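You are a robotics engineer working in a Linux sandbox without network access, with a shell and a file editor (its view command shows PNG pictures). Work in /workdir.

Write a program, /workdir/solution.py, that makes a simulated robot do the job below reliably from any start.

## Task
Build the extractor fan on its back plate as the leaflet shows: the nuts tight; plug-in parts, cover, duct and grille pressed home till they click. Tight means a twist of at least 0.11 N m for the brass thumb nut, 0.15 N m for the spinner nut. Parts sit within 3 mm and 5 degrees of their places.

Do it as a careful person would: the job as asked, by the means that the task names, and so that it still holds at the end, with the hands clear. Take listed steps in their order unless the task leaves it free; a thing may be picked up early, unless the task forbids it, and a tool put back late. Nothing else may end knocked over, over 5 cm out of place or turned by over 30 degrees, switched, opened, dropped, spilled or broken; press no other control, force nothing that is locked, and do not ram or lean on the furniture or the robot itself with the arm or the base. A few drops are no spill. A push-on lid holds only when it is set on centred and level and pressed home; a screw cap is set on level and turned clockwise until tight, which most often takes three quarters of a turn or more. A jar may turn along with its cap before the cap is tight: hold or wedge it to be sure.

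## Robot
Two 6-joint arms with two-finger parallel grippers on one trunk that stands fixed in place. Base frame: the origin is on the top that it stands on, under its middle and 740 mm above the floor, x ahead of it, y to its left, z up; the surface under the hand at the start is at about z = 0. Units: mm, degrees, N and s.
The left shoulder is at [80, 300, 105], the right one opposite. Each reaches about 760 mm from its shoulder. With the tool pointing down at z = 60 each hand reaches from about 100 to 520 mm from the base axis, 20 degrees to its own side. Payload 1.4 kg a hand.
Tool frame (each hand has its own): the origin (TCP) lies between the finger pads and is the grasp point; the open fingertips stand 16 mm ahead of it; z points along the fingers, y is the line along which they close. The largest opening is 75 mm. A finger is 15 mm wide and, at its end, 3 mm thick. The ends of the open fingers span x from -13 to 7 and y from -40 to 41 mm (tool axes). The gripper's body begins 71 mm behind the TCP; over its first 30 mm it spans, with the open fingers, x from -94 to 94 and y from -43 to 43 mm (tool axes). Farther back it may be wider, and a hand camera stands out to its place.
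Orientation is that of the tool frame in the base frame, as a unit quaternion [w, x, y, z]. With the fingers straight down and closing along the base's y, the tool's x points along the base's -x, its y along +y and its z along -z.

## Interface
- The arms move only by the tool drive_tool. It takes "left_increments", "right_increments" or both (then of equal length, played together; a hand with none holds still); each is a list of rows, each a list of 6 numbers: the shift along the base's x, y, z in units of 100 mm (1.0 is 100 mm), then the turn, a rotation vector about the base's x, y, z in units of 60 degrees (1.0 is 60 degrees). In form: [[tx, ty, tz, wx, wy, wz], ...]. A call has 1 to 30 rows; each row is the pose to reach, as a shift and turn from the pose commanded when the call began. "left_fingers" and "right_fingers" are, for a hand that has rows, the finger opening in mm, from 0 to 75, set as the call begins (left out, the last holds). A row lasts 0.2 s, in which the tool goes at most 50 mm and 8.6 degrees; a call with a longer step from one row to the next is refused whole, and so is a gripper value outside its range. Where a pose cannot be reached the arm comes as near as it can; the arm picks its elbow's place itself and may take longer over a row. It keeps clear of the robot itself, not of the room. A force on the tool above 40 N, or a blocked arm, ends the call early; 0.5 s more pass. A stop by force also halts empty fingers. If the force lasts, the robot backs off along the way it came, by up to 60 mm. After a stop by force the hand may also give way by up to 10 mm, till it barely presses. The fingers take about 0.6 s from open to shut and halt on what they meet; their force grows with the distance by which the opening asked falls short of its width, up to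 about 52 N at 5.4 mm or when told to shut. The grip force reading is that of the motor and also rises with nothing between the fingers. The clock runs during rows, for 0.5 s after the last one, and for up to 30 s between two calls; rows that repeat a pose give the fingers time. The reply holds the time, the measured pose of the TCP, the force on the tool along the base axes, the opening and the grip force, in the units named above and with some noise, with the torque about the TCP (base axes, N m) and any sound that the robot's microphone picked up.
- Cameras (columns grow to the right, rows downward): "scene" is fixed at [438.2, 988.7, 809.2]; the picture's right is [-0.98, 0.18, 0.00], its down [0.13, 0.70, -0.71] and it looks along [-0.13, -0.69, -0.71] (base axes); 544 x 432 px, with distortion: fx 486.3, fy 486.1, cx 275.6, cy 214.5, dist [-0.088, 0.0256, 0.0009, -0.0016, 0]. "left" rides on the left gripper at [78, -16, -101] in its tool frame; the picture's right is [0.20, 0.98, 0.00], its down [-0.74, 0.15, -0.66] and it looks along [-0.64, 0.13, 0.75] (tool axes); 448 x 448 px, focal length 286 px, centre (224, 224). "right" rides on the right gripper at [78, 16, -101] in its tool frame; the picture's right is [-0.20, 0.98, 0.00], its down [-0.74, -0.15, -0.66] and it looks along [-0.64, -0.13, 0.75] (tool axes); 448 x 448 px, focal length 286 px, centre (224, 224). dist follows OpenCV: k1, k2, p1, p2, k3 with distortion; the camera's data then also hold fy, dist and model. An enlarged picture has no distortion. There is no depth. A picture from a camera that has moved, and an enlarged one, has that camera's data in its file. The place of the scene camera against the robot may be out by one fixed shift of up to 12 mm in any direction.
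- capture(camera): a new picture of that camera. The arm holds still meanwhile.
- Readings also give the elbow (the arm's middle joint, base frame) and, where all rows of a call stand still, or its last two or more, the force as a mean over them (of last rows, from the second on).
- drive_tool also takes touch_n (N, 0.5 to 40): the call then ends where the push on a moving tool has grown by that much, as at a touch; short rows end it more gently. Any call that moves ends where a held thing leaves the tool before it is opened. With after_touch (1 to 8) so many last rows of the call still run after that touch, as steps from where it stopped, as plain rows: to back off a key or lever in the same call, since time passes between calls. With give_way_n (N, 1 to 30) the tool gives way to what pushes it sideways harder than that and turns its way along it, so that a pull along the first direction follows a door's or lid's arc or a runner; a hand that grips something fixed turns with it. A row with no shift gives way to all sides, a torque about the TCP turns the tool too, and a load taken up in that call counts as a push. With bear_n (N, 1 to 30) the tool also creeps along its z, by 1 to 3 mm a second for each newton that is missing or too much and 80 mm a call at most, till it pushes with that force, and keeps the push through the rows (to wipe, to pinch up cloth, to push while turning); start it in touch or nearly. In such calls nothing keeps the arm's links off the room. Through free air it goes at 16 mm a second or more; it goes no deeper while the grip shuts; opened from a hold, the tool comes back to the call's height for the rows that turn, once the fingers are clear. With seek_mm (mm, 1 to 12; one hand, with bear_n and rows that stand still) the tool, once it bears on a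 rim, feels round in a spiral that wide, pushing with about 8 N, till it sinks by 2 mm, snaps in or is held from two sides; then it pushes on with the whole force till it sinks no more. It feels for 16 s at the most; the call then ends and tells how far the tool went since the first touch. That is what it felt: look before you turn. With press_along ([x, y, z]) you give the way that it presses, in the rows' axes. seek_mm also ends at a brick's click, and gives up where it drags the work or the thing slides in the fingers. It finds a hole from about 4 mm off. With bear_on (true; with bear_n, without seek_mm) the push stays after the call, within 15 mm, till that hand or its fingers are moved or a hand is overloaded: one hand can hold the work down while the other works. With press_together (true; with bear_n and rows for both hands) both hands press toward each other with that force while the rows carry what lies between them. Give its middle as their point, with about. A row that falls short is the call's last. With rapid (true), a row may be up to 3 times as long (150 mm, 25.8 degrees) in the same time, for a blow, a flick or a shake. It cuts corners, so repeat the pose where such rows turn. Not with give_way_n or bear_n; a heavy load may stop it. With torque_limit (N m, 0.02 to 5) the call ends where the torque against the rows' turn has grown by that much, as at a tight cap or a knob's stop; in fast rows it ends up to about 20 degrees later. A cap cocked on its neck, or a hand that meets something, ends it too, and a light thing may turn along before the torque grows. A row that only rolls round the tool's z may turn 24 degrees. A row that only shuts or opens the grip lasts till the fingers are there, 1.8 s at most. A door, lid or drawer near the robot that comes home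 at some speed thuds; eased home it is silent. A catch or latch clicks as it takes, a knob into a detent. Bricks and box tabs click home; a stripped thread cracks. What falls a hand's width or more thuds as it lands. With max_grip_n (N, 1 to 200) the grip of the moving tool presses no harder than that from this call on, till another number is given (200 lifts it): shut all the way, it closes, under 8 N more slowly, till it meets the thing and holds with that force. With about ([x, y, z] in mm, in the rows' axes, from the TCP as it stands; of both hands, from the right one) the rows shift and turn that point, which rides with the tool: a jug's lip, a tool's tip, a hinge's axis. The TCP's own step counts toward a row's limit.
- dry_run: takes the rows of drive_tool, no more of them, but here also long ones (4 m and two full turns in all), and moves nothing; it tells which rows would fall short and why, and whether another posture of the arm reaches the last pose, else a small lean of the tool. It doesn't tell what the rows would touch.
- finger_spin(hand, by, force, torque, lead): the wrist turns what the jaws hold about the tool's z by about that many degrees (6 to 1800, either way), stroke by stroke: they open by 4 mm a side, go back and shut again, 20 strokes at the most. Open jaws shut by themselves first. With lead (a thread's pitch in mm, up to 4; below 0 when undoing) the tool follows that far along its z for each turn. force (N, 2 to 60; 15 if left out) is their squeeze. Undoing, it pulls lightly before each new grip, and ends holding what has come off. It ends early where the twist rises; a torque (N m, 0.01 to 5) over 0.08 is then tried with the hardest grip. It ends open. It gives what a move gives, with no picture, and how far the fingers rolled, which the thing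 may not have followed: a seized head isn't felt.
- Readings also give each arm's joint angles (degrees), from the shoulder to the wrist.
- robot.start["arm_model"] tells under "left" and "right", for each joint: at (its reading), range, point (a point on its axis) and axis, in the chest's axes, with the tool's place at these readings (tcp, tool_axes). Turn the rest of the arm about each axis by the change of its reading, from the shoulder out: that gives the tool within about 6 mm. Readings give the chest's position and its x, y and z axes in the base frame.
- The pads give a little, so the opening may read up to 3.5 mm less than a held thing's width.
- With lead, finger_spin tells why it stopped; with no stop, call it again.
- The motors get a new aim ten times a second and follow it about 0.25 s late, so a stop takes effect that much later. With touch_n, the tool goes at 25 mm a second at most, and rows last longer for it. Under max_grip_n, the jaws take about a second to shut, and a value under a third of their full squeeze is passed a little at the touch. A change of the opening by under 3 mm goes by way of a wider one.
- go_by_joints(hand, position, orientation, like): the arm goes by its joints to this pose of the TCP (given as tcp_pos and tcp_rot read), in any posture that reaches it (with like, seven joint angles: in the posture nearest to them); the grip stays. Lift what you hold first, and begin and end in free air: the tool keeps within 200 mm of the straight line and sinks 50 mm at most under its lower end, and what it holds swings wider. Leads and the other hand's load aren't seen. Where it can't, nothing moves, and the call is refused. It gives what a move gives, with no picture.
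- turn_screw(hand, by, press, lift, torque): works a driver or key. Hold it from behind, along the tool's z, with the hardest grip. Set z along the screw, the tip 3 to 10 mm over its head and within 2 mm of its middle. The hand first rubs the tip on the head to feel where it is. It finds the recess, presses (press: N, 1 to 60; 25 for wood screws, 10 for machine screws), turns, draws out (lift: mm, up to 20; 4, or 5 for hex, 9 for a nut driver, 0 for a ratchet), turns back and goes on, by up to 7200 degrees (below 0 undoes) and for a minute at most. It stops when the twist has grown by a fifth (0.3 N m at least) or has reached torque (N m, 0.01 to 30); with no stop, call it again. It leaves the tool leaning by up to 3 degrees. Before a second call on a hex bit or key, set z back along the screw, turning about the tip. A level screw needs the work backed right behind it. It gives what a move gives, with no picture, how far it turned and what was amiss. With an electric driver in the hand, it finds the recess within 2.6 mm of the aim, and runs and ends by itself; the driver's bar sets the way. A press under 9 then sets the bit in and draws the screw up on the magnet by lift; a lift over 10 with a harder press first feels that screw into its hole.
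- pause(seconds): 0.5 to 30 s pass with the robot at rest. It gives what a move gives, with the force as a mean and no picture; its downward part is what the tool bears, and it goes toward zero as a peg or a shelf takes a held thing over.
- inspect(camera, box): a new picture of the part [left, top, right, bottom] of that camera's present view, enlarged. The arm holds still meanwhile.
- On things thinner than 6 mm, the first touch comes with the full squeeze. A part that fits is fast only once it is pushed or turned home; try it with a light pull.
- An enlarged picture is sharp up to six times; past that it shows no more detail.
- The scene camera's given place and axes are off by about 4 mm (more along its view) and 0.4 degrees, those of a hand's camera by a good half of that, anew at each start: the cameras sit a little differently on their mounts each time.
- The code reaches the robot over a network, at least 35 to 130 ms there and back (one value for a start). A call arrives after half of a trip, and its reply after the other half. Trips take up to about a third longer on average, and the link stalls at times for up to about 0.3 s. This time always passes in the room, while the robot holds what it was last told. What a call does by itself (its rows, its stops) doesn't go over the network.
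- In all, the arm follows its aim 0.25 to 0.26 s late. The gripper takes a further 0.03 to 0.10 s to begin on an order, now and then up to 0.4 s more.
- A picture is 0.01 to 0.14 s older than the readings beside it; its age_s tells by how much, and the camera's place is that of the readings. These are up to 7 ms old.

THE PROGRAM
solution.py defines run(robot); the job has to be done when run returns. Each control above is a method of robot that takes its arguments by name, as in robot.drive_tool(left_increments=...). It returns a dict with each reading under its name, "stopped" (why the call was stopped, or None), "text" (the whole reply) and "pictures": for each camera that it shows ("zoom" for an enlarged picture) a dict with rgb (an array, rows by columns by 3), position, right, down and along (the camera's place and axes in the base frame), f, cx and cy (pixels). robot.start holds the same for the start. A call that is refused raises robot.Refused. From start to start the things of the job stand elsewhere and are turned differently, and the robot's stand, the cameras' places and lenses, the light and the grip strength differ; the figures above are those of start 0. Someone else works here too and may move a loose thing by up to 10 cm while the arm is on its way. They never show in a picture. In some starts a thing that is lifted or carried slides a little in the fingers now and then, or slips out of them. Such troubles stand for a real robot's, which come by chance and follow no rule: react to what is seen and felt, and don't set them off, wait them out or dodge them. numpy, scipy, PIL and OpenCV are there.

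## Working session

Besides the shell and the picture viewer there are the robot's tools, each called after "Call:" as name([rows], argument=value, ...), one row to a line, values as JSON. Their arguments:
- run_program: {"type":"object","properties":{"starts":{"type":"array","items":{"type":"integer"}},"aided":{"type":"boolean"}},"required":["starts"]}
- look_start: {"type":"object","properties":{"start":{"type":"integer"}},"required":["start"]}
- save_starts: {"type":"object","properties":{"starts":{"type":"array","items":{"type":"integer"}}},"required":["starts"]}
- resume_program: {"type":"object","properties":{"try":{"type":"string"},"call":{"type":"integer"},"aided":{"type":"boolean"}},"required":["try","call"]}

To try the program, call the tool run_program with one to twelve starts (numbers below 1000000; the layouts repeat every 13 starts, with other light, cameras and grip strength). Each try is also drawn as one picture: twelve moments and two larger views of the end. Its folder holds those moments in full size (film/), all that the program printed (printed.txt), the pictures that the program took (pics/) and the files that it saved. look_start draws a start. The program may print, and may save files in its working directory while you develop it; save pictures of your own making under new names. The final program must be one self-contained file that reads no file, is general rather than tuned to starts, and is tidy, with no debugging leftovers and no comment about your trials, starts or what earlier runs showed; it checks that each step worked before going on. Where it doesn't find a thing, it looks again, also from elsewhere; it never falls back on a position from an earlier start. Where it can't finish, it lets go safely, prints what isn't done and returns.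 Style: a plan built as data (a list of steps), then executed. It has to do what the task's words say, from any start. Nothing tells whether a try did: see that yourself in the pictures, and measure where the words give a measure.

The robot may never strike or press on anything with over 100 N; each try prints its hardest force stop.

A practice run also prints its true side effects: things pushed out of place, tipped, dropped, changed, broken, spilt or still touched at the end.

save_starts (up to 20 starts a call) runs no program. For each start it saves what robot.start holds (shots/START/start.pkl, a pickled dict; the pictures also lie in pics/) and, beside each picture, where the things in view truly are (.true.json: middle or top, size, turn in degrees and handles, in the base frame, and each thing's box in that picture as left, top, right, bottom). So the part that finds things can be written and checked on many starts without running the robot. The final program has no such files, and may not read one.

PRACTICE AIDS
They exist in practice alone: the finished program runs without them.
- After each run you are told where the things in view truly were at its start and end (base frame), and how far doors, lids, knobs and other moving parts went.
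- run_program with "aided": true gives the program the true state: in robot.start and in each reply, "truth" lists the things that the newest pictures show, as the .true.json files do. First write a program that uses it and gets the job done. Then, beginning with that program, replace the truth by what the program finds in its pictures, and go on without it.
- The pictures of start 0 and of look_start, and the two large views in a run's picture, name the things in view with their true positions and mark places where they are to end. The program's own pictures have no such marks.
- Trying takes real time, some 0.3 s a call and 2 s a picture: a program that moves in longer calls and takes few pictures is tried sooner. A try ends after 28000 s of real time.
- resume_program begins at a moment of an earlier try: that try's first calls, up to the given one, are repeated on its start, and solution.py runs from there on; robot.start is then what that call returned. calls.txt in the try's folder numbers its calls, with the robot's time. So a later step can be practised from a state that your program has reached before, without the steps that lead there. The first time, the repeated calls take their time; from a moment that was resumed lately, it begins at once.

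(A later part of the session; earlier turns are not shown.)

```bash
cd /workdir; ls; wc -l src/*.py dev/*.py; cat solution.py
```

```text
dev
mos.py
pics
runs
shots
solution.py
src
start0
   110 src/a_geometry.py
   187 src/b_solids.py
    97 src/c_models.py
   209 src/d_vision.py
   262 src/e_arm.py
    80 src/f_gauge.py
   111 src/g_room.py
   108 src/h_grips.py
    82 src/i_bench.py
   201 src/j_survey.py
   151 src/k_handling.py
   183 src/l_fitting.py
    32 dev/cam.py
    34 dev/dimfit.py
    53 dev/exp1.py
    68 dev/exp2.py
    40 dev/kin.py
    20 dev/lib.py
    20 dev/maps.py
    52 dev/mock.py
    30 dev/parts_par.py
    37 dev/plan_test.py
    20 dev/plate_par.py
     7 dev/sub.py
    18 dev/t1.py
    12 dev/t10.py
    23 dev/t11.py
    36 dev/t12.py
    16 dev/t13.py
     9 dev/t14.py
    24 dev/t15.py
    30 dev/t16.py
    18 dev/t17.py
     7 dev/t18.py
    24 dev/t19.py
    13 dev/t2.py
    23 dev/t20.py
     7 dev/t21.py
    10 dev/t22.py
    20 dev/t23.py
    17 dev/t24.py
    16 dev/t25.py
     5 dev/t26.py
     8 dev/t27.py
    33 dev/t3.py
    10 dev/t4.py
    38 dev/t5.py
    19 dev/t6.py
    35 dev/t7.py
    16 dev/t8.py
    18 dev/t9.py
   112 dev/xlib.py
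  2811 total
import sys; sys.path.insert(0,'/workdir/dev')
from xlib import *
def run(robot):
    b=Fitter(robot); l=layout_of(robot)
    for a in b.arms:
        a.anchor(); a.follow([b.space(a).raised(a.q,140,300),PARKED],fingers=10)
    reach=np.min([norm(CELLS-a.chain.base) for a in b.arms],0)
    interest=np.clip((760-reach)/100,0,1)*np.where(CELLS[:,0]>400,1.0,0.5)
    for k in range(6):
        look=b.look_around(interest,b.arms); b.sight_plate(look); interest=b.unseen(interest,look)
    save(b,'first'); n1=len(b.gauge.sightings)
    truth_parts(b,l); parts=b.loose; b.loose=[]
    if b.leaflet is None: b.leaflet=standing(707,185,-91)
    b.unknown=[LOW_AIR]
    for a,n in zip(b.arms,(6,4)): b.park(b.other(a)); b.calibrate(a,n)
    b.park(b.right)
    for look in b.looks[6:]: interest=b.unseen(interest,look)
    for k in range(7):
        look=b.look_around(interest,b.arms); interest=b.unseen(interest,look)
    b.truth=robot.pause(seconds=.5)['truth']; b.layout=l
    for k in b.looks: k.view.__dict__.pop('hues',None)
    save(b,'all'); print(n1,len(b.gauge.sightings),''.join(k.arm.name[0] for k in b.looks))
```

```bash
cd /workdir; cat src/a_geometry.py src/b_solids.py src/c_models.py
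```

```text
"""Builds the extractor fan on its back plate, in the order of the leaflet.

Everything is found with the hand cameras, by fitting solid models to the edges in their pictures.
The back plate serves as the gauge that shows where the hands truly are.
Lengths are in mm, joint angles in degrees; a pose is a 4 x 4 matrix.
"""
from dataclasses import dataclass, replace
from functools import cached_property, lru_cache
from itertools import islice, product

import cv2
import numpy as np
from scipy.spatial import ConvexHull
from scipy.spatial.transform import Rotation

# ---------------------------------------------------------------------------------------------- geometry

X, Y, Z = np.eye(3)
DOWN = np.diag([-1.0, 1.0, -1.0])


def norm(v):
    return np.linalg.norm(v, axis=-1)


def unit(v):
    return v / np.maximum(norm(v), 1e-12)[..., None]


def turn(degrees):
    """The rotation matrix of a rotation vector given in degrees."""
    return cv2.Rodrigues(np.radians(np.asarray(degrees, float)))[0]


def turn_of(R):
    """The rotation vector, in degrees, of a rotation matrix or a pose."""
    return np.degrees(Rotation.from_matrix(R[..., :3, :3]).as_rotvec())


def pose(p=(0, 0, 0), R=None):
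    T = np.eye(4)
    T[:3, 3] = p
    if R is not None:
        T[:3, :3] = R
    return T


def standing(x, y, yaw=0.0, z=0.0):
    return pose((x, y, z), turn(Z * yaw))


def inverse(T):
    return pose(-T[:3, 3] @ T[:3, :3], T[:3, :3].T)


def carry(T, points):
    return np.asarray(points, float) @ T[:3, :3].T + T[:3, 3]


def twist(step):
    """The pose of a shift and a rotation vector."""
    return pose(step[:3], turn(step[3:]))


def twist_of(T):
    return np.r_[T[:3, 3], turn_of(T)]


def shifted(T, by):
    return pose(T[:3, 3] + by, T[:3, :3])


def gap(A, B):
    """The shift and the turn, in base axes, that lead from pose A to pose B."""
    return np.r_[B[:3, 3] - A[:3, 3], turn_of(B[:3, :3] @ A[:3, :3].T)]


def between(A, B, share):
    step = gap(A, B) * share
    return pose(A[:3, 3] + step[:3], turn(step[3:]) @ A[:3, :3])


def yaw_of(T):
    return np.degrees(np.arctan2(T[1, 0] - T[0, 1], T[0, 0] + T[1, 1]))


def tilt_of(T):
    return np.degrees(np.arccos(np.clip(T[2, 2], -1, 1)))


def wrap(angle, period=360.0):
    return (angle + period / 2) % period - period / 2


def heading(degrees):
    a = np.radians(degrees)
    return np.stack([np.cos(a), np.sin(a), np.zeros_like(a)], -1)


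def adjust(misses, state, rounds=4):
    """The state at which the misses, given in standard deviations, are least; large ones count for less."""
    for round_number in range(rounds):
        miss = misses(state)
        J = np.stack([(misses(state + 1e-3 * d) - miss) / 1e-3 for d in np.eye(len(state))], 1)
        step, trust = np.zeros(len(state)), np.ones(len(miss))
        for _ in range(6 if round_number else 1):
            step = -np.linalg.solve(J.T @ (J * trust[:, None]) + 1e-6 * np.eye(len(state)), J.T @ (trust * miss))
            trust = 1 / (1 + ((miss + J @ step) / 4) ** 2)
        state = state + step
    return state


# ---------------------------------------------------------------------------------------------- solids

def tone(rgb):
    """Colours on a log scale, where light, exposure and colour cast drop out of differences."""
    return np.log(np.asarray(rgb, np.float32) + 8.0)


class Solid:
    """A piece of a model: `edges` holds points on its edges, their directions and the two faces' normals."""

    def __init__(self, colour, side, bevel, edges, corners, traced):
        self.tones = np.array([tone(colour), tone(np.multiply(colour, 0.72) if side is None else side)])
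        self.bevel, self.edges, self.corners, self.traced = bevel, edges, corners, traced

    def outline(self, eye):
        return self.edges


class Hull(Solid):
    """The convex hull of some points."""

    def __init__(self, points, colour, side=None, bevel=0.0, step=2.5, traced=True):
        points = np.asarray(points, float)
        hull = ConvexHull(points)
        _, first = np.unique(hull.equations.round(6) + 0.0, axis=0, return_index=True)
        self.planes = hull.equations[first]
        found = {}
        for i, triangle in enumerate(hull.simplices):
            for k, j in enumerate(hull.neighbors[i]):
                normals = hull.equations[[i, j], :3]
                if normals[0] @ normals[1] < 0.999:
                    found[tuple(sorted(np.delete(triangle, k)))] = normals
        rows = []
        for (i, j), normals in sorted(found.items()):
            a, b = points[i], points[j]
            n = int((norm(b - a) - 2 * bevel) / step + 0.37)
            rows += [[a + (b - a) * (k + 1) / (n + 1), unit(b - a), *normals] for k in range(n)]
        super().__init__(colour, side, bevel, np.array(rows).reshape(-1, 4, 3), points, traced)

    def hit(self, eye, rays):
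        """How far along each ray the solid begins, and the upward part of its normal there."""
        slope = rays @ self.planes[:, :3].T
        t = -(self.planes[:, :3] @ eye + self.planes[:, 3]) / np.where(abs(slope) < 1e-9, 1e-9, slope)
        entries = np.where(slope <= -1e-9, t, -np.inf)
        face = entries.argmax(1)
        near, far = entries.max(1), np.where(slope > -1e-9, t, np.inf).min(1)
        return np.where((near < far) & (near > 0), near, np.inf), self.planes[face, :3]

    def distance(self, points):
        return (points @ self.planes[:, :3].T + self.planes[:, 3]).max(-1)


class Round(Solid):
    """An upright cylinder or cone, with a bore if given."""

    def __init__(self, radius, z0, z1, colour, side=None, at=(0, 0), top_radius=None, bore=0.0, bevel=0.0,
                 step=1.5, traced=True):
        self.at, self.z0, self.z1, self.bore, self.step = np.array([*at, 0.0]), z0, z1, bore, step
        self.radius = radius
        self.flare = 0.0 if top_radius is None else (top_radius - radius) / (z1 - z0)
        out = heading(np.linspace(0, 360, int(np.clip(6.3 * radius / step, 16, 90)), endpoint=False))
        wall = unit(out - self.flare * Z)
        rims = [(self.radius_at(z0), z0, -Z, wall), (self.radius_at(z1), z1, Z, wall)]
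        if bore:
            rims += [(bore, z0, -Z, -out), (bore, z1, Z, -out)]
        edges = np.concatenate([np.stack([self.at + r * out + z * Z, np.cross(Z, out), 0 * out + face, other], 1)
                                for r, z, face, other in rims])
        super().__init__(colour, side, bevel, edges, edges[::2, 0], traced)

    def radius_at(self, z):
        return self.radius + self.flare * (z - self.z0)

    def outline(self, eye):
        """The rims, and the two lines along which the wall turns away from the eye."""
        to_eye = eye - self.at
        share = self.radius_at(eye[2]) / max(norm(to_eye[:2]), 1e-6)
        count = int((self.z1 - self.z0 - 2 * self.bevel) / self.step)
        if abs(share) >= 1 or count < 1:
            return self.edges
        z = np.linspace(self.z0, self.z1, count + 2)[1:-1, None]
        rows = [self.edges]
        for sign in (-1, 1):
            out = heading(np.degrees(np.arctan2(to_eye[1], to_eye[0]) + sign * np.arccos(share)))
            wall, along = unit(out - self.flare * Z), unit(Z + self.flare * out)
            lean = 0.02 * np.cross(wall, along)
            rows.append(np.stack(np.broadcast_arrays(self.at + self.radius_at(z) * out + z * Z, along,
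                                                     wall + lean, wall - lean), 1))
        return np.concatenate(rows)

    def hit(self, eye, rays):
        o = eye - self.at
        dz = np.where(abs(rays[:, 2]) < 1e-9, 1e-9, rays[:, 2])
        ends = np.sort(np.array([self.z0 - o[2], self.z1 - o[2]])[:, None] / dz, 0)

        def inside(radius, flare):
            a = rays[:, 0] ** 2 + rays[:, 1] ** 2 - (flare * dz) ** 2
            a = np.where(abs(a) < 1e-12, 1e-12, a)
            b = rays[:, :2] @ o[:2] - radius * flare * dz
            square = b * b - a * (o[:2] @ o[:2] - radius ** 2)
            root = np.sqrt(np.maximum(square, 0)) / abs(a)
            low, high = -b / a - root, -b / a + root
            widening = flare * dz > 0
            return (np.where(a > 0, np.where(square > 0, low, np.inf), np.where(widening, high, -np.inf)),
                    np.where(a > 0, high, np.where(widening, np.inf, low)))

        low, high = inside(self.radius_at(o[2]), self.flare)
        near, far = np.maximum(low, ends[0]), np.minimum(high, ends[1])
        normal = np.where((ends[0] >= low)[:, None], -np.sign(dz)[:, None] * Z, unit(X - self.flare * Z))
        if self.bore:
            low, high = inside(self.bore, 0.0)
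            hollow = (low < near) & (near < high)
            near, normal = np.where(hollow, high, near), np.where(hollow[:, None], X, normal)
        return np.where((near < far) & (near > 0), near, np.inf), normal

    def distance(self, points):
        r, z = norm(points[..., :2] - self.at[:2]), points[..., 2]
        outside = np.maximum((r - self.radius_at(z)) / np.hypot(1, self.flare), self.bore - r if self.bore else -r - 99)
        return np.maximum(outside, np.maximum(self.z0 - z, z - self.z1))


def block(xs, ys, zs, colour, place=np.eye(4), **options):
    return Hull(carry(place, [(x, y, z) for x in xs for y in ys for z in zs]), colour, **options)


class Model:
    """Some solids. The edges of the first few, as many as `fine` tells, are sampled closely."""

    def __init__(self, solids, fine=0):
        self.solids, self.fine = solids, fine
        self.corners = np.concatenate([s.corners for s in solids])
        self.low, self.high = self.corners.min(0), self.corners.max(0)
        self.middle = (self.low + self.high) / 2
        self.reach = norm(self.corners - self.middle).max()

    def distance(self, points):
        return np.min([s.distance(points) for s in self.solids], 0)

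    @cached_property
    def cloud(self):
        """Points all over the surface."""
        spacing = np.clip(self.reach / 7, 3, 10)
        grid = np.stack(np.meshgrid(*[np.linspace(a + 0.01, b - 0.01, int((b - a) / spacing) + 2)
                                      for a, b in zip(self.low, self.high)]), -1).reshape(-1, 3)
        depth = -self.distance(grid)
        points = np.concatenate([s.corners for s in self.solids] + [s.edges[:, 0] for s in self.solids]
                                + [grid[(depth > 0) & (depth < spacing / 2)]])
        sparse = points[np.unique(np.round(points / spacing * 1.5), axis=0, return_index=True)[1]]
        return np.concatenate([sparse] + [s.edges[::2, 0] for s in self.solids[:self.fine]])


@dataclass(eq=False)
class Body:
    """A model at a pose. An unsure one only hides things: the edges next to it are not used."""
    model: Model
    T: np.ndarray
    unsure: bool = False

    def moved(self, by):
        return Body(self.model, by @ self.T, self.unsure)

    @property
    def middle(self):
        return carry(self.T, self.model.middle)


def cast(bodies, eye, rays):
    """For each ray the distance, the tone and the number of the first solid that it meets (-1: the table)."""
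    depth = np.where(rays[:, 2] < -1e-6, -eye[2] / np.minimum(rays[:, 2], -1e-6), 1e5) + 0.5
    tones = np.tile(tone(TABLE), (len(rays), 1))
    which = np.full(len(rays), -1)
    first = 0
    for body in bodies:
        to_middle = body.middle - eye
        near = np.flatnonzero(to_middle @ to_middle - (rays @ to_middle) ** 2 < (body.model.reach + 1) ** 2)
        if len(near):
            R = body.T[:3, :3]
            own_eye, own_rays = (eye - body.T[:3, 3]) @ R, rays[near] @ R
            for k, solid in enumerate(body.model.solids):
                t, normal = solid.hit(own_eye, own_rays)
                met = t < depth[near]
                at = near[met]
                depth[at], which[at] = t[met], first + k
                tones[at] = np.nan if body.unsure else solid.tones[(abs(normal[met, 2]) < 0.5).astype(int)]
        first += len(body.model.solids)
    return depth, tones, which


# ---------------------------------------------------------------------------------------------- models

TABLE, WHITE, WOOD, VENT = (58, 82, 68), (170, 168, 158), (135, 95, 55), (98, 98, 96)
RED, YELLOW, BLACK, BLUE = (135, 38, 35), (160, 118, 28), (30, 30, 30), (40, 70, 115)
BRASS, OLIVE, COPPER = (150, 115, 45), (66, 64, 24), (75, 42, 18)
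STEEL, IRON, GREY = (92, 92, 90), (58, 58, 56), (115, 115, 112)

# The plate's frame lies on the table under the middle of the duct ring, with x toward the sockets.
DECK = 18.0
STUD_ANGLES = (90.0, 210.0, 330.0)
STUDS = 44 * heading(np.array(STUD_ANGLES))
STUD_TOP, RING_TOP, SOCKET_TOP, SOCKET_X = DECK + 25, DECK + 6, DECK + 6.3, 96.0


def plate_model():
    solids = [block((-92, 142), (-88, 88), (0, 12), WOOD, bevel=2, step=5),
              block((-73, 123), (-73, 73), (12, DECK), WHITE, bevel=2, step=5),
              Round(58.9, DECK, RING_TOP - 0.3, WHITE, bore=55.1, bevel=0.4),
              Round(12.3, DECK, SOCKET_TOP - 0.3, YELLOW, at=(SOCKET_X, 40), bore=9.45, bevel=0.3, step=2)]
    for k, half in zip(range(-2, 3), (16.0, 44.35, 53.0, 44.35, 16.0)):
        solids.append(block((-half, half), 21.04 * k + np.array([-9.3, 9.3]), (DECK - 1, DECK + 0.1), VENT,
                            side=VENT, step=3))
    solids += [Round(3, DECK, STUD_TOP, STEEL, at=stud[:2], bevel=1.5) for stud in STUDS]
    for sign in (-1, 1):
        for y, a, b, colour in ((0, 14.5, 8.5, RED), (-40, 10.5, 9.5, BLACK)):
            for xs, ys in (((sign * a, sign * (a + 2.75)), (-b - 2.75, b + 2.75)),
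                           ((-a, a), (sign * b, sign * (b + 2.75)))):
                solids.append(block(xs, ys, (DECK, SOCKET_TOP), colour, standing(SOCKET_X, y), bevel=0.5, step=2))
        solids.append(block((SOCKET_X - 18.5, SOCKET_X + 18.5), (sign * 56.5, sign * 59.5), (DECK, DECK + 4.6), WHITE,
                            bevel=0.5))
        solids += [block((x - 10, x + 10), (sign * 69, sign * 85.2), (12, DECK + 1.8), STEEL, bevel=0.8) for x in (-58, 55)]
    return Model(solids)


def motor_model():
    solids = [Round(21, 0, 15.3, STEEL, (60, 66, 60), bevel=0.5), Round(21.2, 15.3, 24.5, COPPER, COPPER),
              Round(21, 24.5, 30.8, IRON, (80, 80, 76), bevel=1.8), Round(8.8, 30.8, 35, IRON, IRON, bevel=0.5),
              Round(3.9, 35, 78, IRON, (80, 84, 78), bevel=1.2)]
    for angle, stud in zip(STUD_ANGLES, STUDS):
        solids += [Round(8.9, 8, 11, STEEL, at=stud[:2], bore=3.9, bevel=0.3, step=1),
                   block((15, 39), (-7.1, 7.1), (8, 11), STEEL, standing(0, 0, angle), bevel=0.5)]
    return Model(solids)


def impeller_model():
    blades = [block((15, 53), (-12.8, 12.8), (-0.9, 0.9), BLUE, standing(0, 0, angle, 9.4) @ pose(R=turn(32 * X)),
                    side=BLUE, bevel=0.5) for angle in range(0, 360, 60)]
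    return Model([Round(19.3, 0, 30, BLUE, bore=4.1, bevel=1)] + blades)


def grille_model():
    rings = [Round(25 + 8.54 * k, 7.8, 10.3, WHITE, bore=22.1 + 8.54 * k, step=4) for k in range(4)]
    return Model([Round(58.5, 0, 7.8, WHITE, bore=54.65, bevel=0.3), Round(62.5, 7.8, 10.3, WHITE, bore=54.65, bevel=0.3),
                  Round(17.3, 7.8, 24, WHITE, bevel=1)] + rings)


MODELS = {
    "grommet": Model([Round(8, 0, 10, BLACK, (20, 20, 20), bore=3.4, bevel=0.6, step=1)]),
    "motor": motor_model(),
    "thumb nut": Model([Round(6.2, 0, 7, BRASS, OLIVE, bevel=0.4, step=1),
                        Round(8.45, 7, 22, BRASS, OLIVE, bore=3.2, bevel=0.5, step=1)]),
    "damp sensor": Model([block((-10, 10), (-9, 9), (0, 26), BLACK, bevel=1.3, step=1.3)]),
    "timer": Model([block((-14, 14), (-8, 8), (0, 30), RED, bevel=1, step=1.3)]),
    "capacitor": Model([Round(9, 0, 32, YELLOW, bevel=1.4, step=1), Round(7.45, 31, 32.1, VENT, VENT, step=1)]),
    "cover": Model([block((-22, 22), (-63, 63), (0, 42), WHITE, bevel=2.3)]),
    "impeller": impeller_model(),
    "spinner nut": Model([Round(13, 0, 13, GREY, (70, 72, 70), bevel=0.5, step=1),
                          Round(13, 13, 20, GREY, GREY, top_radius=8, bevel=0.5, step=1)]),
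    "duct": Model([Round(62.5, 0, 92, WHITE, bore=59.35, bevel=0.5)]),
    "grille": grille_model(),
}
PLATE = plate_model()
LEAFLET = Model([Hull([(x, y + back, z) for x in (-210, 210) for y, z in ((-96.5, 0), (55, 265)) for back in (0, 4)],
                      WHITE, WHITE, step=6), block((-210, 210), (-94, 96.5), (0, 3), WHITE, step=6)])
MAST = Model([Round(48, 0, 40, GREY), Round(36, 40, 110, BLACK),
              Hull([(x + dx, dy, z) for x, z in ((0, 100), (-110, 480)) for dx in (-26, 26) for dy in (-26, 26)], BLACK)])
ARM_FOOT = Model([block((-42, 42), (-102, 102), (0, 6), BLACK), Round(52, 6, 140, BLACK)])

# Sections through a finger, in the tool's frame: z, the x of its back, and its thickness.
FINGER = ((16, -5.5, 2.0), (0, -19.5, 4.8), (-12, -28, 7), (-48, -54, 22))
TIP = FINGER[0][0]


def finger_solids(opening):
    return [Hull([(x, sign * (opening / 2 + y), z) for z, back, thick in pair
                  for x in (back, 7) for y in (0, thick)], BLACK, BLACK, bevel=0.5, step=1.5)
            for pair in zip(FINGER, FINGER[1:]) for sign in (-1, 1)]


@lru_cache(None)
def hand_model(opening):
    wide = opening / 2 + 25
    return Model(finger_solids(opening)
                 + [block((-60, 7), (sign * opening / 2, sign * wide), (-62, -48), BLACK, traced=False) for sign in (-1, 1)]
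                 + [block((-94, -5), (-max(wide, 43), max(wide, 43)), (-101, -52), BLACK, traced=False)], fine=4)
```

```bash
cd /workdir; cat src/d_vision.py src/e_arm.py
```

```text
# ---------------------------------------------------------------------------------------------- vision

# Hues as the logs of red and of blue over green, less those of the table.
HUES = {"table": (0.0, 0.0), "grey": (0.31, 0.13), "red": (1.2, 0.12), "yellow": (0.5, -0.85), "wood": (0.64, -0.3),
        "blue": (-0.15, 0.58)}


class View:
    """A picture without distortion, and the pose of its camera as the robot reads it."""

    def __init__(self, picture):
        self.rgb = np.ascontiguousarray(picture["rgb"])
        self.size = np.array(self.rgb.shape[1::-1])
        self.f, self.centre = picture["f"], np.array([picture["cx"], picture["cy"]]) - 0.5
        axes = np.array([picture["right"], picture["down"], picture["along"]], float).T
        self.read = pose(picture["position"], Rotation.from_matrix(axes).as_matrix())
        self.smooth = cv2.GaussianBlur(self.rgb.astype(np.float32), (0, 0), 0.7)

    def project(self, points):
        """Pixels of points in the camera's frame."""
        return points[..., :2] / np.maximum(points[..., 2:], 1.0) * self.f + self.centre

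    def rays(self, pixels):
        flat = (np.asarray(pixels, float) - self.centre) / self.f
        return unit(np.concatenate([flat, np.ones_like(flat[..., :1])], -1))

    def holds(self, pixels, margin=0):
        return ((pixels >= margin) & (pixels <= self.size - 1 - margin)).all(-1)

    def sample(self, pixels, image=None):
        at = pixels.astype(np.float32).reshape(len(pixels), -1, 2)
        image = self.smooth if image is None else image
        values = cv2.remap(image, at[..., 0], at[..., 1], cv2.INTER_LINEAR, borderMode=cv2.BORDER_REPLICATE)
        return values.reshape(pixels.shape[:-1] + image.shape[2:])

    @cached_property
    def hues(self):
        """A mask for each hue; the green table shows the colour cast of the picture."""
        tones = tone(self.smooth)
        chroma = tones[..., ::2] - tones[..., 1:2]
        green = (chroma[..., 0] < -0.18) & (chroma[..., 1] < 0.05) & (chroma[..., 1] > -0.5) & (tones[..., 1] > 3.7)
        table = np.median(chroma[green], 0) if green.mean() > 0.02 else tone(TABLE)[::2] - tone(TABLE)[1]
        nearest = np.argmin([norm(chroma - table - hue) for hue in HUES.values()], 0)
        return {name: nearest == k for k, name in enumerate(HUES)}

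    def spot(self, camera, pixels, z):
        """Where the rays through some pixels meet the level z."""
        rays = self.rays(pixels) @ camera[:3, :3].T
        return camera[:3, 3] + rays * ((z - camera[2, 3]) / np.minimum(rays[..., 2], -0.01))[..., None]


def patches(mask, least):
    """The pixels of each connected patch of a mask that has at least so many."""
    count, labels, stats, _ = cv2.connectedComponentsWithStats(mask.astype(np.uint8))
    return [np.argwhere(labels == k)[:, ::-1] for k in range(1, count) if stats[k, cv2.CC_STAT_AREA] >= least]


def vivid(difference):
    """Weighs a difference of tones so that hue counts for more than brightness, which shadows change."""
    return difference - 0.6 * difference.mean(-1, keepdims=True)


@dataclass
class Edges:
    """Edge points that a view should show: their places, directions across them, and contrasts."""
    view: View
    points: np.ndarray
    across: np.ndarray
    contrast: np.ndarray
    weight: np.ndarray
    source: np.ndarray

    def pixels(self, camera):
        to_camera = inverse(camera)
        at = self.view.project(carry(to_camera, self.points))
        return at, unit(self.view.project(carry(to_camera, self.points + 0.1 * self.across)) - at)


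def edge_points(body, eye):
    """Points on the outline and the creases of a body seen from eye, and the ways across them."""
    own_eye = carry(inverse(body.T), eye)
    parts = [(k, s.outline(own_eye)) for k, s in enumerate(body.model.solids) if s.traced]
    owner = np.concatenate([np.full(len(e), k) for k, e in parts])
    point, along, one, other = np.concatenate([e for _, e in parts]).transpose(1, 0, 2)
    bevel = np.array([s.bevel for s in body.model.solids])[owner, None]
    sight = unit(point - own_eye)
    faces = ((one * sight).sum(1) < 0).astype(int) + ((other * sight).sum(1) < 0)
    across = unit(np.cross(along, sight))
    across *= np.where((across * (one + other)).sum(1) < 0, -1, 1)[:, None]
    core = point - bevel * (one + other) / (1 + (one * other).sum(1))[:, None]
    point = core + bevel * np.where((faces == 2)[:, None], unit(one + other), across)
    faces[abs((along * sight).sum(1)) > 0.97] = 0
    return carry(body.T, point), across @ body.T[:3, :3].T, faces, owner, bevel[:, 0]


def expected_edges(view, camera, targets, others):
    """The edges of the target bodies that are in plain sight from the camera's pose."""
    eye, rows, first = camera[:3, 3], [], 0
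    for body in targets:
        point, across, faces, owner, bevel = edge_points(body, eye)
        rows.append((point, across, faces, owner + first, bevel))
        first += len(body.model.solids)
    point, across, faces, owner, bevel = map(np.concatenate, zip(*rows))
    local = carry(inverse(camera), point)
    source = np.flatnonzero((faces > 0) & (local[:, 2] > 20) & view.holds(view.project(local), 4))
    point, across, faces, owner, bevel = (a[source] for a in (point, across, faces, owner, bevel))
    distance = norm(point - eye)
    aside = np.maximum(1.5 * distance / view.f, 0.3) + 0.45 * bevel
    rays = unit(np.concatenate([point + s * aside[:, None] * across for s in (-1, 1)]) - eye)
    depth, tones, which = (a.reshape(2, len(point), *a.shape[1:]) for a in cast(targets + others, eye, rays))
    contrast = np.nan_to_num(vivid(tones[1] - tones[0]))
    slack = 4 * aside + 1
    plain = ((which[0] == owner) & (depth > distance - slack).all(0) & (norm(contrast) > 0.12)
             & ((faces == 1) | (which[1] == owner)))
    weight = np.minimum(norm(contrast) / 0.4, 1) * np.where(faces == 2, 1 / (1.5 + 2 * bevel), 1)
    return Edges(view, point[plain], across[plain], unit(contrast[plain]), weight[plain], source[plain])


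def edge_strength(change, contrast):
    """How much a change of tone looks like the contrast that is expected."""
    along = (change * contrast).sum(-1)
    return np.maximum(along, 0) * (along / np.maximum(norm(change), 1e-6)) ** 2


def trace(edges, camera, span):
    """Looks across each edge point, span pixels each way. Gives the pixels found and their clearness."""
    at, normal = edges.pixels(camera)
    steps = np.arange(-int(span) - 3, int(span) + 4)
    line = at[:, None] + steps[:, None] * normal[:, None]
    sideways = normal[:, None, ::-1] * (1.2, -1.2)
    colours = sum(edges.view.sample(line + k * sideways) for k in (-1, 0, 1)) / 3
    tones = tone(colours)
    strength = edge_strength(vivid(tones[:, 2:] - tones[:, :-2]), edges.contrast[:, None])
    peak = (strength[:, 1:-1] >= strength[:, :-2]) & (strength[:, 1:-1] >= strength[:, 2:])
    merit = peak * np.sqrt(strength[:, 1:-1]) * np.exp(-0.7 * (steps[2:-2] / span) ** 2)
    best, row = merit[:, 1:-1].argmax(1) + 2, np.arange(len(at))
    slope = colours[:, 2:] - colours[:, :-2]
    rise = np.maximum((slope * unit(slope[row, best])[:, None]).sum(-1), 0) ** 2
    around = np.arange(-2, 3)
    rise = rise[row[:, None], best[:, None] + around]
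    offset = steps[1:-1][best] + rise @ around / np.maximum(rise.sum(1), 1e-12)
    clear = np.clip((strength[row, best] - 0.02) / 0.06, 0, 1) * (merit[row, best - 1] > 0)
    return at + offset[:, None] * normal, normal, clear


def best_shift(edges, camera, span):
    """The shift of the picture, up to span pixels, at which the edges match best, and how well."""
    at, normal = edges.pixels(camera)
    pick = np.linspace(0, len(at) - 1, min(len(at), 160)).astype(int)
    step = max(1.0, span / 16)
    grid = np.arange(-span, span + 0.1, step)
    shifts = np.stack(np.meshgrid(grid, grid), -1).reshape(-1, 2)
    tones = tone(cv2.GaussianBlur(edges.view.smooth, (0, 0), 0.5 * step))
    spots, reach = at[pick, None] + shifts, (step + 0.5) * normal[pick, None]
    change = vivid(edges.view.sample(spots + reach, tones) - edges.view.sample(spots - reach, tones))
    strength = np.minimum(edge_strength(change, edges.contrast[pick, None]), 0.2) / 0.2
    merit = edges.weight[pick] @ strength / edges.weight[pick].sum() * (1 - 0.1 * (norm(shifts) / span) ** 2)
    return shifts[merit.argmax()], merit.max()


@dataclass
class Fit:
    move: np.ndarray
    match: float
    count: int
    spread: np.ndarray


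def fit(views, camera, targets, others, frame, prior, spans):
    """Finds the move of the target bodies that lays their edges on those in the views.

    The move is sought as a twist of `frame` whose parts have the standard deviations `prior`; spans are the
    widths of the search (mm), round by round.
    """
    state, prior = np.zeros(6), np.asarray(prior, float)
    result = Fit(np.eye(4), 0.0, 0, prior)
    for span in spans:
        move = frame @ twist(state) @ inverse(frame)
        found = []
        for view in views:
            edges = expected_edges(view, camera, [b.moved(move) for b in targets], others)
            if len(edges.points):
                scale = view.f / np.median(norm(edges.points - camera[:3, 3]))
                reach = np.clip(span * scale, 2.5, 40)
                own = carry(inverse(move @ frame), edges.points)
                found.append((view, own, *trace(edges, camera, reach), edges.weight, reach, max(0.5, 0.12 * scale)))
        count = sum(len(f[1]) for f in found)
        if count < 12:
            return result
        weight, clear = (np.concatenate([f[k] for f in found]) for k in (5, 4))
        reach, noise = (np.concatenate([np.full(len(f[1]), f[k]) for f in found]) for k in (6, 7))

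        def misses(s):
            T = inverse(camera) @ frame @ twist(s)
            return np.concatenate([((view.project(carry(T, own)) - seen) * normal).sum(1)
                                   for view, own, seen, normal, *_ in found])

        for shrink in (1.0, 0.6, 0.35, 0.25):
            miss = misses(state)
            J = np.stack([(misses(state + 0.01 * d) - miss) / 0.01 for d in np.eye(6)], 1)
            width = np.maximum(reach * shrink, 1.5 * noise)
            trust = weight * clear / (1 + (miss / width) ** 2) ** 2 / (4 * noise ** 2)
            H = J.T @ (J * trust[:, None]) + np.diag(prior ** -2)
            state = state - np.linalg.solve(H, J.T @ (trust * miss) + state / prior ** 2)
        match = weight @ (clear * (abs(misses(state)) < 2.5 * noise)) / weight.sum()
        result = Fit(frame @ twist(state) @ inverse(frame), match, count, np.sqrt(np.diag(np.linalg.inv(H))))
    return result


# ---------------------------------------------------------------------------------------------- arms

LIMITS = np.array([[-148, 173], [-88, 118], [20, 175], [-88, 88], [2, 178], [-118, 118]], float)
UPPER_ARM, FOREARM, FOREARM_ANGLE, WRIST_DROP = 264.0, np.hypot(245, 60), np.degrees(np.arctan2(245, 60)), 74.0
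WRIST_TO_TCP = np.array([44.0, 0.0, 166.26])
PARKED = np.array([-10.0, -12, 105, 80, 90, 0])
WIDE_F, WIDE_SIZE = 286.0, 448
MOUNTS = {"left": twist([78.18, -16.14, -99.42, -34.37, -27.98, 74.69]),
          "right": twist([78.18, 16.12, -99.92, -29.53, -36.18, 96.82])}

# Friction leaves each joint this far short of its aim. A pulse, a one-row jerk of the aim, moves it by
# PULSE_GAIN times what the pulse has beyond PULSE_START (backward, forward).
FRICTION = np.array([0.45, 1.1, 0.75, 0.7, 0.65, 0.5])
STIFFNESS = np.array([80, 80, 80, 10, 10, 10]) * 1000 * np.radians(1)  # N mm for a degree of lag
PULSE_START = np.array([[0.65, 0.65], [2.2, 2.0], [1.55, 1.07], [1.1, 1.1], [1.0, 1.0], [0.9, 0.9]])
PULSE_GAIN = np.array([0.3, 0.55, 0.55, 0.36, 0.38, 0.38])

# What readings leave out: the joints' offsets, the sag of joints 2 to 5 under weight, the shift and lean of the
# arm's foot, and a twist of the camera's mount.
FLAW_MEAN = np.r_[0, 0, 0, 0, 0, 0, 0.45, 1.0, 2.4, 4.5, 0, 0, 0, 0, -0.7, 0, 0, 0, 0, 0, 0]
FLAW_SPREAD = np.r_[0.4, 0.5, 0.7, 3, 1, 2, 0.15, 0.4, 1.2, 2, 15, 5, 3, 0.8, 0.8, 2, 2, 2, 0.15, 0.15, 0.15]


def upright(degrees):
    """The direction in the arm's plane, as (outward, upward), that leans by so much from the vertical."""
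    a = np.radians(degrees)
    return np.array([np.sin(a), np.cos(a)])


def room_of(q):
    """How far each joint is from its limits; a nearly straight elbow has little reach to give."""
    return np.minimum((q - LIMITS[:, 0]) / (1, 1, 5, 1, 1, 1), LIMITS[:, 1] - q)


def legal(q):
    return np.clip(q, LIMITS[:, 0] + 0.3, LIMITS[:, 1] - 0.3)


class Chain:
    """The geometry of one arm with its flaws: where the hand truly is at given readings of the joints."""

    def __init__(self, name, flaws=0 * FLAW_MEAN):
        self.name, self.flaws = name, flaws
        self.side = 1 if name == "left" else -1
        self.foot = twist(np.r_[flaws[10:15], 0] + (60, 300 * self.side, 0, 0, 0, 0))
        self.base = self.foot[:3, 3]
        self.mount = MOUNTS[name] @ twist(flaws[15:])

    def bones(self, q):
        """Shoulder, elbow, wrist joint and wrist middle in the arm's plane, and the hand's turn against that plane."""
        pitch = q[1] + q[2] + q[3] - 180
        points = np.cumsum([(20, 105), UPPER_ARM * upright(q[1]), FOREARM * upright(q[1] + q[2] - 90 + FOREARM_ANGLE),
                            -WRIST_DROP * upright(pitch)], 0)
        return points, turn(Y * pitch) @ turn(X * self.side * (q[4] - 90)) @ turn(Z * self.side * q[5]) @ DOWN

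    def slack(self, q):
        """By how much the joints truly stand beyond their readings."""
        points, R = self.bones(q)
        shoulder, elbow, joint, middle = points[:, 0]
        hand = middle + 60 * R[0, 2]
        loads = [0, elbow + 1.3 * joint + 0.9 * hand - 3.2 * shoulder, 1.3 * joint + 0.9 * hand - 2.2 * elbow,
                 0.9 * hand + 0.4 * middle - 1.3 * joint, -54 * self.side * R[1, 2], 0]
        return self.flaws[:6] + np.r_[0, self.flaws[6:10], 0] * loads / 1000

    def skeleton(self, q):
        """The true points of the joints, and the true pose of the tool."""
        q = q + self.slack(q)
        points, R = self.bones(q)
        swing = self.foot[:3, :3] @ turn(-Z * self.side * q[0])
        points = self.base + points @ swing[:, ::2].T
        return points, pose(points[-1] + swing @ R @ WRIST_TO_TCP, swing @ R)

    def tool(self, q):
        return self.skeleton(q)[1]

    def camera(self, q):
        return self.tool(q) @ self.mount

    def jacobian(self, q, point=np.zeros(3)):
        """The shift and turn of a point of the tool for one degree of each joint."""
        here = self.tool(q) @ pose(point)
        return np.stack([gap(here, self.tool(q + 0.01 * d) @ pose(point)) * 100 for d in np.eye(6)], 1)

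    def solve(self, T, margin=2.0):
        """The joint readings that bring the tool to T, or None if they would come within margin of a limit."""
        T = inverse(self.foot) @ T
        middle = T[:3, 3] - T[:3, :3] @ WRIST_TO_TCP
        azimuth = np.degrees(np.arctan2(middle[1], middle[0]))
        M = turn(-Z * azimuth) @ T[:3, :3] @ DOWN
        pitch, lean, roll = np.degrees([np.arctan2(M[0, 2], M[2, 2]), -np.arcsin(np.clip(M[1, 2], -1, 1)),
                                        np.arctan2(M[1, 0], M[1, 1])])
        span = np.array([norm(middle[:2]) - 20, middle[2] - 105]) + WRIST_DROP * upright(pitch)
        length = norm(span)
        if not 40 < length < UPPER_ARM + FOREARM:
            return None
        direction = np.degrees(np.arctan2(*span))
        upper, fore = (np.degrees(np.arccos((length ** 2 + a * a - b * b) / (2 * a * length)))
                       for a, b in ((UPPER_ARM, FOREARM), (FOREARM, UPPER_ARM)))
        q2, q3 = direction - upper, upper + fore + 90 - FOREARM_ANGLE
        true = np.array([-self.side * azimuth, q2, q3, pitch + 180 - q2 - q3, 90 + self.side * lean, self.side * roll])
        q = true - self.slack(true - self.slack(true - self.flaws[:6]))
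        return q if room_of(q).min() > margin else None


class Arm:
    """Moves one arm by joint angles, and makes up for the friction in its joints."""

    def __init__(self, robot, name):
        self.robot, self.name = robot, name
        self.ideal, self.chain = Chain(name), Chain(name, FLAW_MEAN)
        self.pulse_start = PULSE_START.copy()
        self.held = self.hold = None
        self.clicks = 0
        self.note(robot.start)
        self.home = self.aim = self.sent = self.q
        self.aim_known = False

    def note(self, reply):
        """Takes in the readings; the finer reading of the tool's place sharpens those of the joints."""
        self.reply = reply
        q = np.delete(reply[f"{self.name}_joint angles"], 2)
        J = self.ideal.jacobian(q)[:3]
        miss = np.array(reply[f"{self.name}_tcp_pos"]) - self.ideal.tool(q)[:3, 3]
        self.q = q + J.T @ np.linalg.solve(J @ J.T + 4 * np.eye(3), miss)
        self.opening = reply[f"{self.name}_grip_width"]
        self.clicks += any(line.startswith("heard") and ("snap" in line or "click" in line) for line in reply["text"].splitlines())
        return reply

    @property
    def tool(self):
        return self.chain.tool(self.q)

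    @property
    def camera(self):
        return self.chain.camera(self.q)

    def picture(self, box=None):
        if box is None:
            return View(self.robot.capture(camera=self.name)["pictures"][self.name])
        return View(self.robot.inspect(camera=self.name, box=box)["pictures"]["zoom"])

    def sag(self, q):
        """How far the weight of the held part bends the joints."""
        return self.strain(self.held.kind.weight * Z, self.held.body().middle, q) if self.held else 0

    def drive(self, aims, fingers=None, **options):
        """Plays joint aims as rows, with more rows where a step is too long. Gives the reason of an early stop, or None."""
        corners, orders = [self.sent] + [legal(q + self.sag(q)) for q in aims], []
        for a, b in zip(corners, corners[1:]):
            step = gap(self.ideal.tool(a), self.ideal.tool(b)) / (3 if options.get("rapid") else 1)
            orders += list(np.linspace(a, b, int(max(norm(step[:3]) / 48, norm(step[3:]) / 8.3)) + 2)[1:])
        if fingers is not None:
            options[f"{self.name}_fingers"] = float(np.clip(fingers, 0, 75))
        for first in range(0, len(orders), 30):
            origin = self.ideal.tool(self.sent)
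            rows = [gap(origin, self.ideal.tool(q)) / np.repeat([100, 60], 3) for q in orders[first:first + 30]]
            reply = self.note(self.robot.drive_tool(**{f"{self.name}_increments": np.round(rows, 6).tolist()}, **options))
            if reply["stopped"]:
                self.aim, self.sent, self.aim_known = self.q, self.q, False
                return reply["stopped"]
            self.sent = orders[first + len(rows) - 1]
        self.aim = aims[-1]
        return None

    def anchor(self):
        """Makes the aim known again after a call that changed it by itself. The hand must be in free air."""
        if not self.aim_known:
            q = legal(self.q)
            T = self.ideal.tool(q)
            self.note(self.robot.go_by_joints(hand=self.name, position=T[:3, 3].tolist(), like=np.insert(q, 2, 0).tolist(),
                                              orientation=np.roll(Rotation.from_matrix(T[:3, :3]).as_quat(), 1).tolist()))
            self.aim, self.sent, self.aim_known = q, q, True

    def rows_along(self, path, speed, spin=5.0):
        """Aims that follow a path of joint angles, easing in and out, by at most speed mm and spin degrees a row."""
        path = np.array(path)
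        poses = [self.ideal.tool(q) for q in path]
        steps = np.array([gap(A, B) for A, B in zip(poses, poses[1:])])
        effort = np.maximum(norm(steps[:, :3]) / speed, norm(steps[:, 3:]) / min(spin, speed / 3))
        effort = np.r_[0, np.cumsum(np.maximum(effort, abs(np.diff(path, axis=0)).max(1) / (spin + 2)) + 1e-9)]
        count = int(effort[-1] + 3.2)
        ramp = np.minimum(np.arange(count) + 0.7, count - np.arange(count) - 0.5).clip(0, 2.5)
        times = np.r_[0, np.cumsum(ramp)] / ramp.sum() * effort[-1]
        aims = np.stack([np.interp(times, effort, joint) for joint in path.T], 1)
        lead = FRICTION * np.clip(np.diff(aims, axis=0) / 0.02, -1, 1)
        return list(aims[1:] + lead)

    def follow(self, path, speed=36.0, **options):
        rows = self.rows_along([self.q, *path], speed)
        return self.drive(rows + [rows[-1]] * 2 + [path[-1]], **options)

    def pulse(self, step):
        """Moves the joints by a small step, and learns how hard a pulse each one needs."""
        before, joints, way = self.q, np.arange(6), (step > 0).astype(int)
        size = self.pulse_start[joints, way] + np.minimum(abs(step) / PULSE_GAIN, 2.2)
        self.drive([before + np.sign(step) * size, before + np.clip(step, -0.8, 0.8)])
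        short = (np.minimum(abs(step), 2.2 * PULSE_GAIN) - np.sign(step) * (self.q - before)) * (step != 0)
        self.pulse_start[joints, way] += 0.4 * np.clip(short / PULSE_GAIN, -0.6, 0.6)
        self.pulse_start = np.clip(self.pulse_start, 0.5 * PULSE_START, 1.5 * PULSE_START)

    def line(self, goal):
        """Joint angles along the straight way of the tool to a goal, or None if a part of it is out of reach."""
        start = self.tool
        step = gap(start, goal)
        shares = np.linspace(0, 1, int(max(norm(step[:3]) / 6, norm(step[3:]) / 4)) + 2)[1:]
        path = [self.chain.solve(between(start, goal, share), -1.0) for share in shares]
        return None if any(q is None for q in path) else path

    def trim(self, goal, point, within, lean=0.6, turn_within=0.3, above=0.0):
        """Brings a point of the tool to where it is at the goal pose, by pulses.

        The shoulder joint, which moves the tool up and down, is left short so that the point stays about `above`
        mm higher. The wrist does the fine work. Gives the angle of the shoulder at which the goal is reached.
        """
        J = self.chain.jacobian(self.q, point)
        weights = np.array([20, 20, 20, 1, 1, 0.5 / turn_within])
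        for _ in range(14):
            error = gap(self.tool @ pose(point), goal @ pose(point))
            for joints in ([1, 3, 4, 5], [0, 1, 3, 4, 5], [1, 2, 3, 4, 5], [0, 1, 2, 3, 4, 5]):
                step = np.zeros(6)
                step[joints] = np.linalg.lstsq(J[:, joints] * weights[:, None], error * weights, rcond=None)[0]
                if norm((error - J @ step)[3:5]) < lean and room_of(self.q + step).min() > 0.8:
                    break
            shoulder = self.q[1] + step[1]
            step[1] += above / J[2, 1]
            sideways = norm(J[:2].T) * abs(step)
            needed = (sideways > 0.6 * within) | (abs(step) > [9, 9, 9, 9, 9, turn_within])
            needed[1] = abs(step[1] * J[2, 1]) > max(1.0, 0.45 * above)
            if not needed[[1, 5]].any() and norm(J[:2] @ (step * (np.arange(6) != 1))) < within or not needed.any():
                break
            self.pulse(step * needed)
        return shoulder

    def lower(self, shoulder):
        """Goes the last few mm by the shoulder joint alone, while friction holds the others where they are."""
        only = np.eye(6)[1]
        step = shoulder - self.q[1]
        if abs(step) > 1.0:
            lead = 0.55 * np.sign(step) * FRICTION[1]
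            self.drive([self.q + only * (share * step + lead) for share in (0.4, 0.7, 0.9, 1, 1)] + [self.q + only * step])
        else:
            self.pulse(only * step)

    def strain(self, force, point, q=None):
        """How far beyond the joints their aims must lie for a point of the tool to push with a force."""
        return np.degrees(self.chain.jacobian(self.q if q is None else q, point)[:3].T @ force) / STIFFNESS

    def push(self, goal, force, point, rows=8):
        """Goes for some joint angles while the push of a point of the tool grows to a force."""
        strain = self.strain(force, point)
        step = goal - self.q + strain + FRICTION * np.clip((goal - self.q + strain) / 0.3, -1, 1)
        shares = np.r_[np.linspace(0, 1, rows + 1)[1:], 1, 1]
        return self.drive([self.aim + share * (self.q + step - self.aim) for share in shares])

    def relax(self):
        """Takes the strain out of the joints."""
        self.drive([self.aim + share * (self.q - self.aim) for share in (0.3, 0.6, 0.85, 1)])

    def grip(self, opening, rows=3, **options):
        return self.drive([self.aim] * rows, fingers=opening, **options)
```

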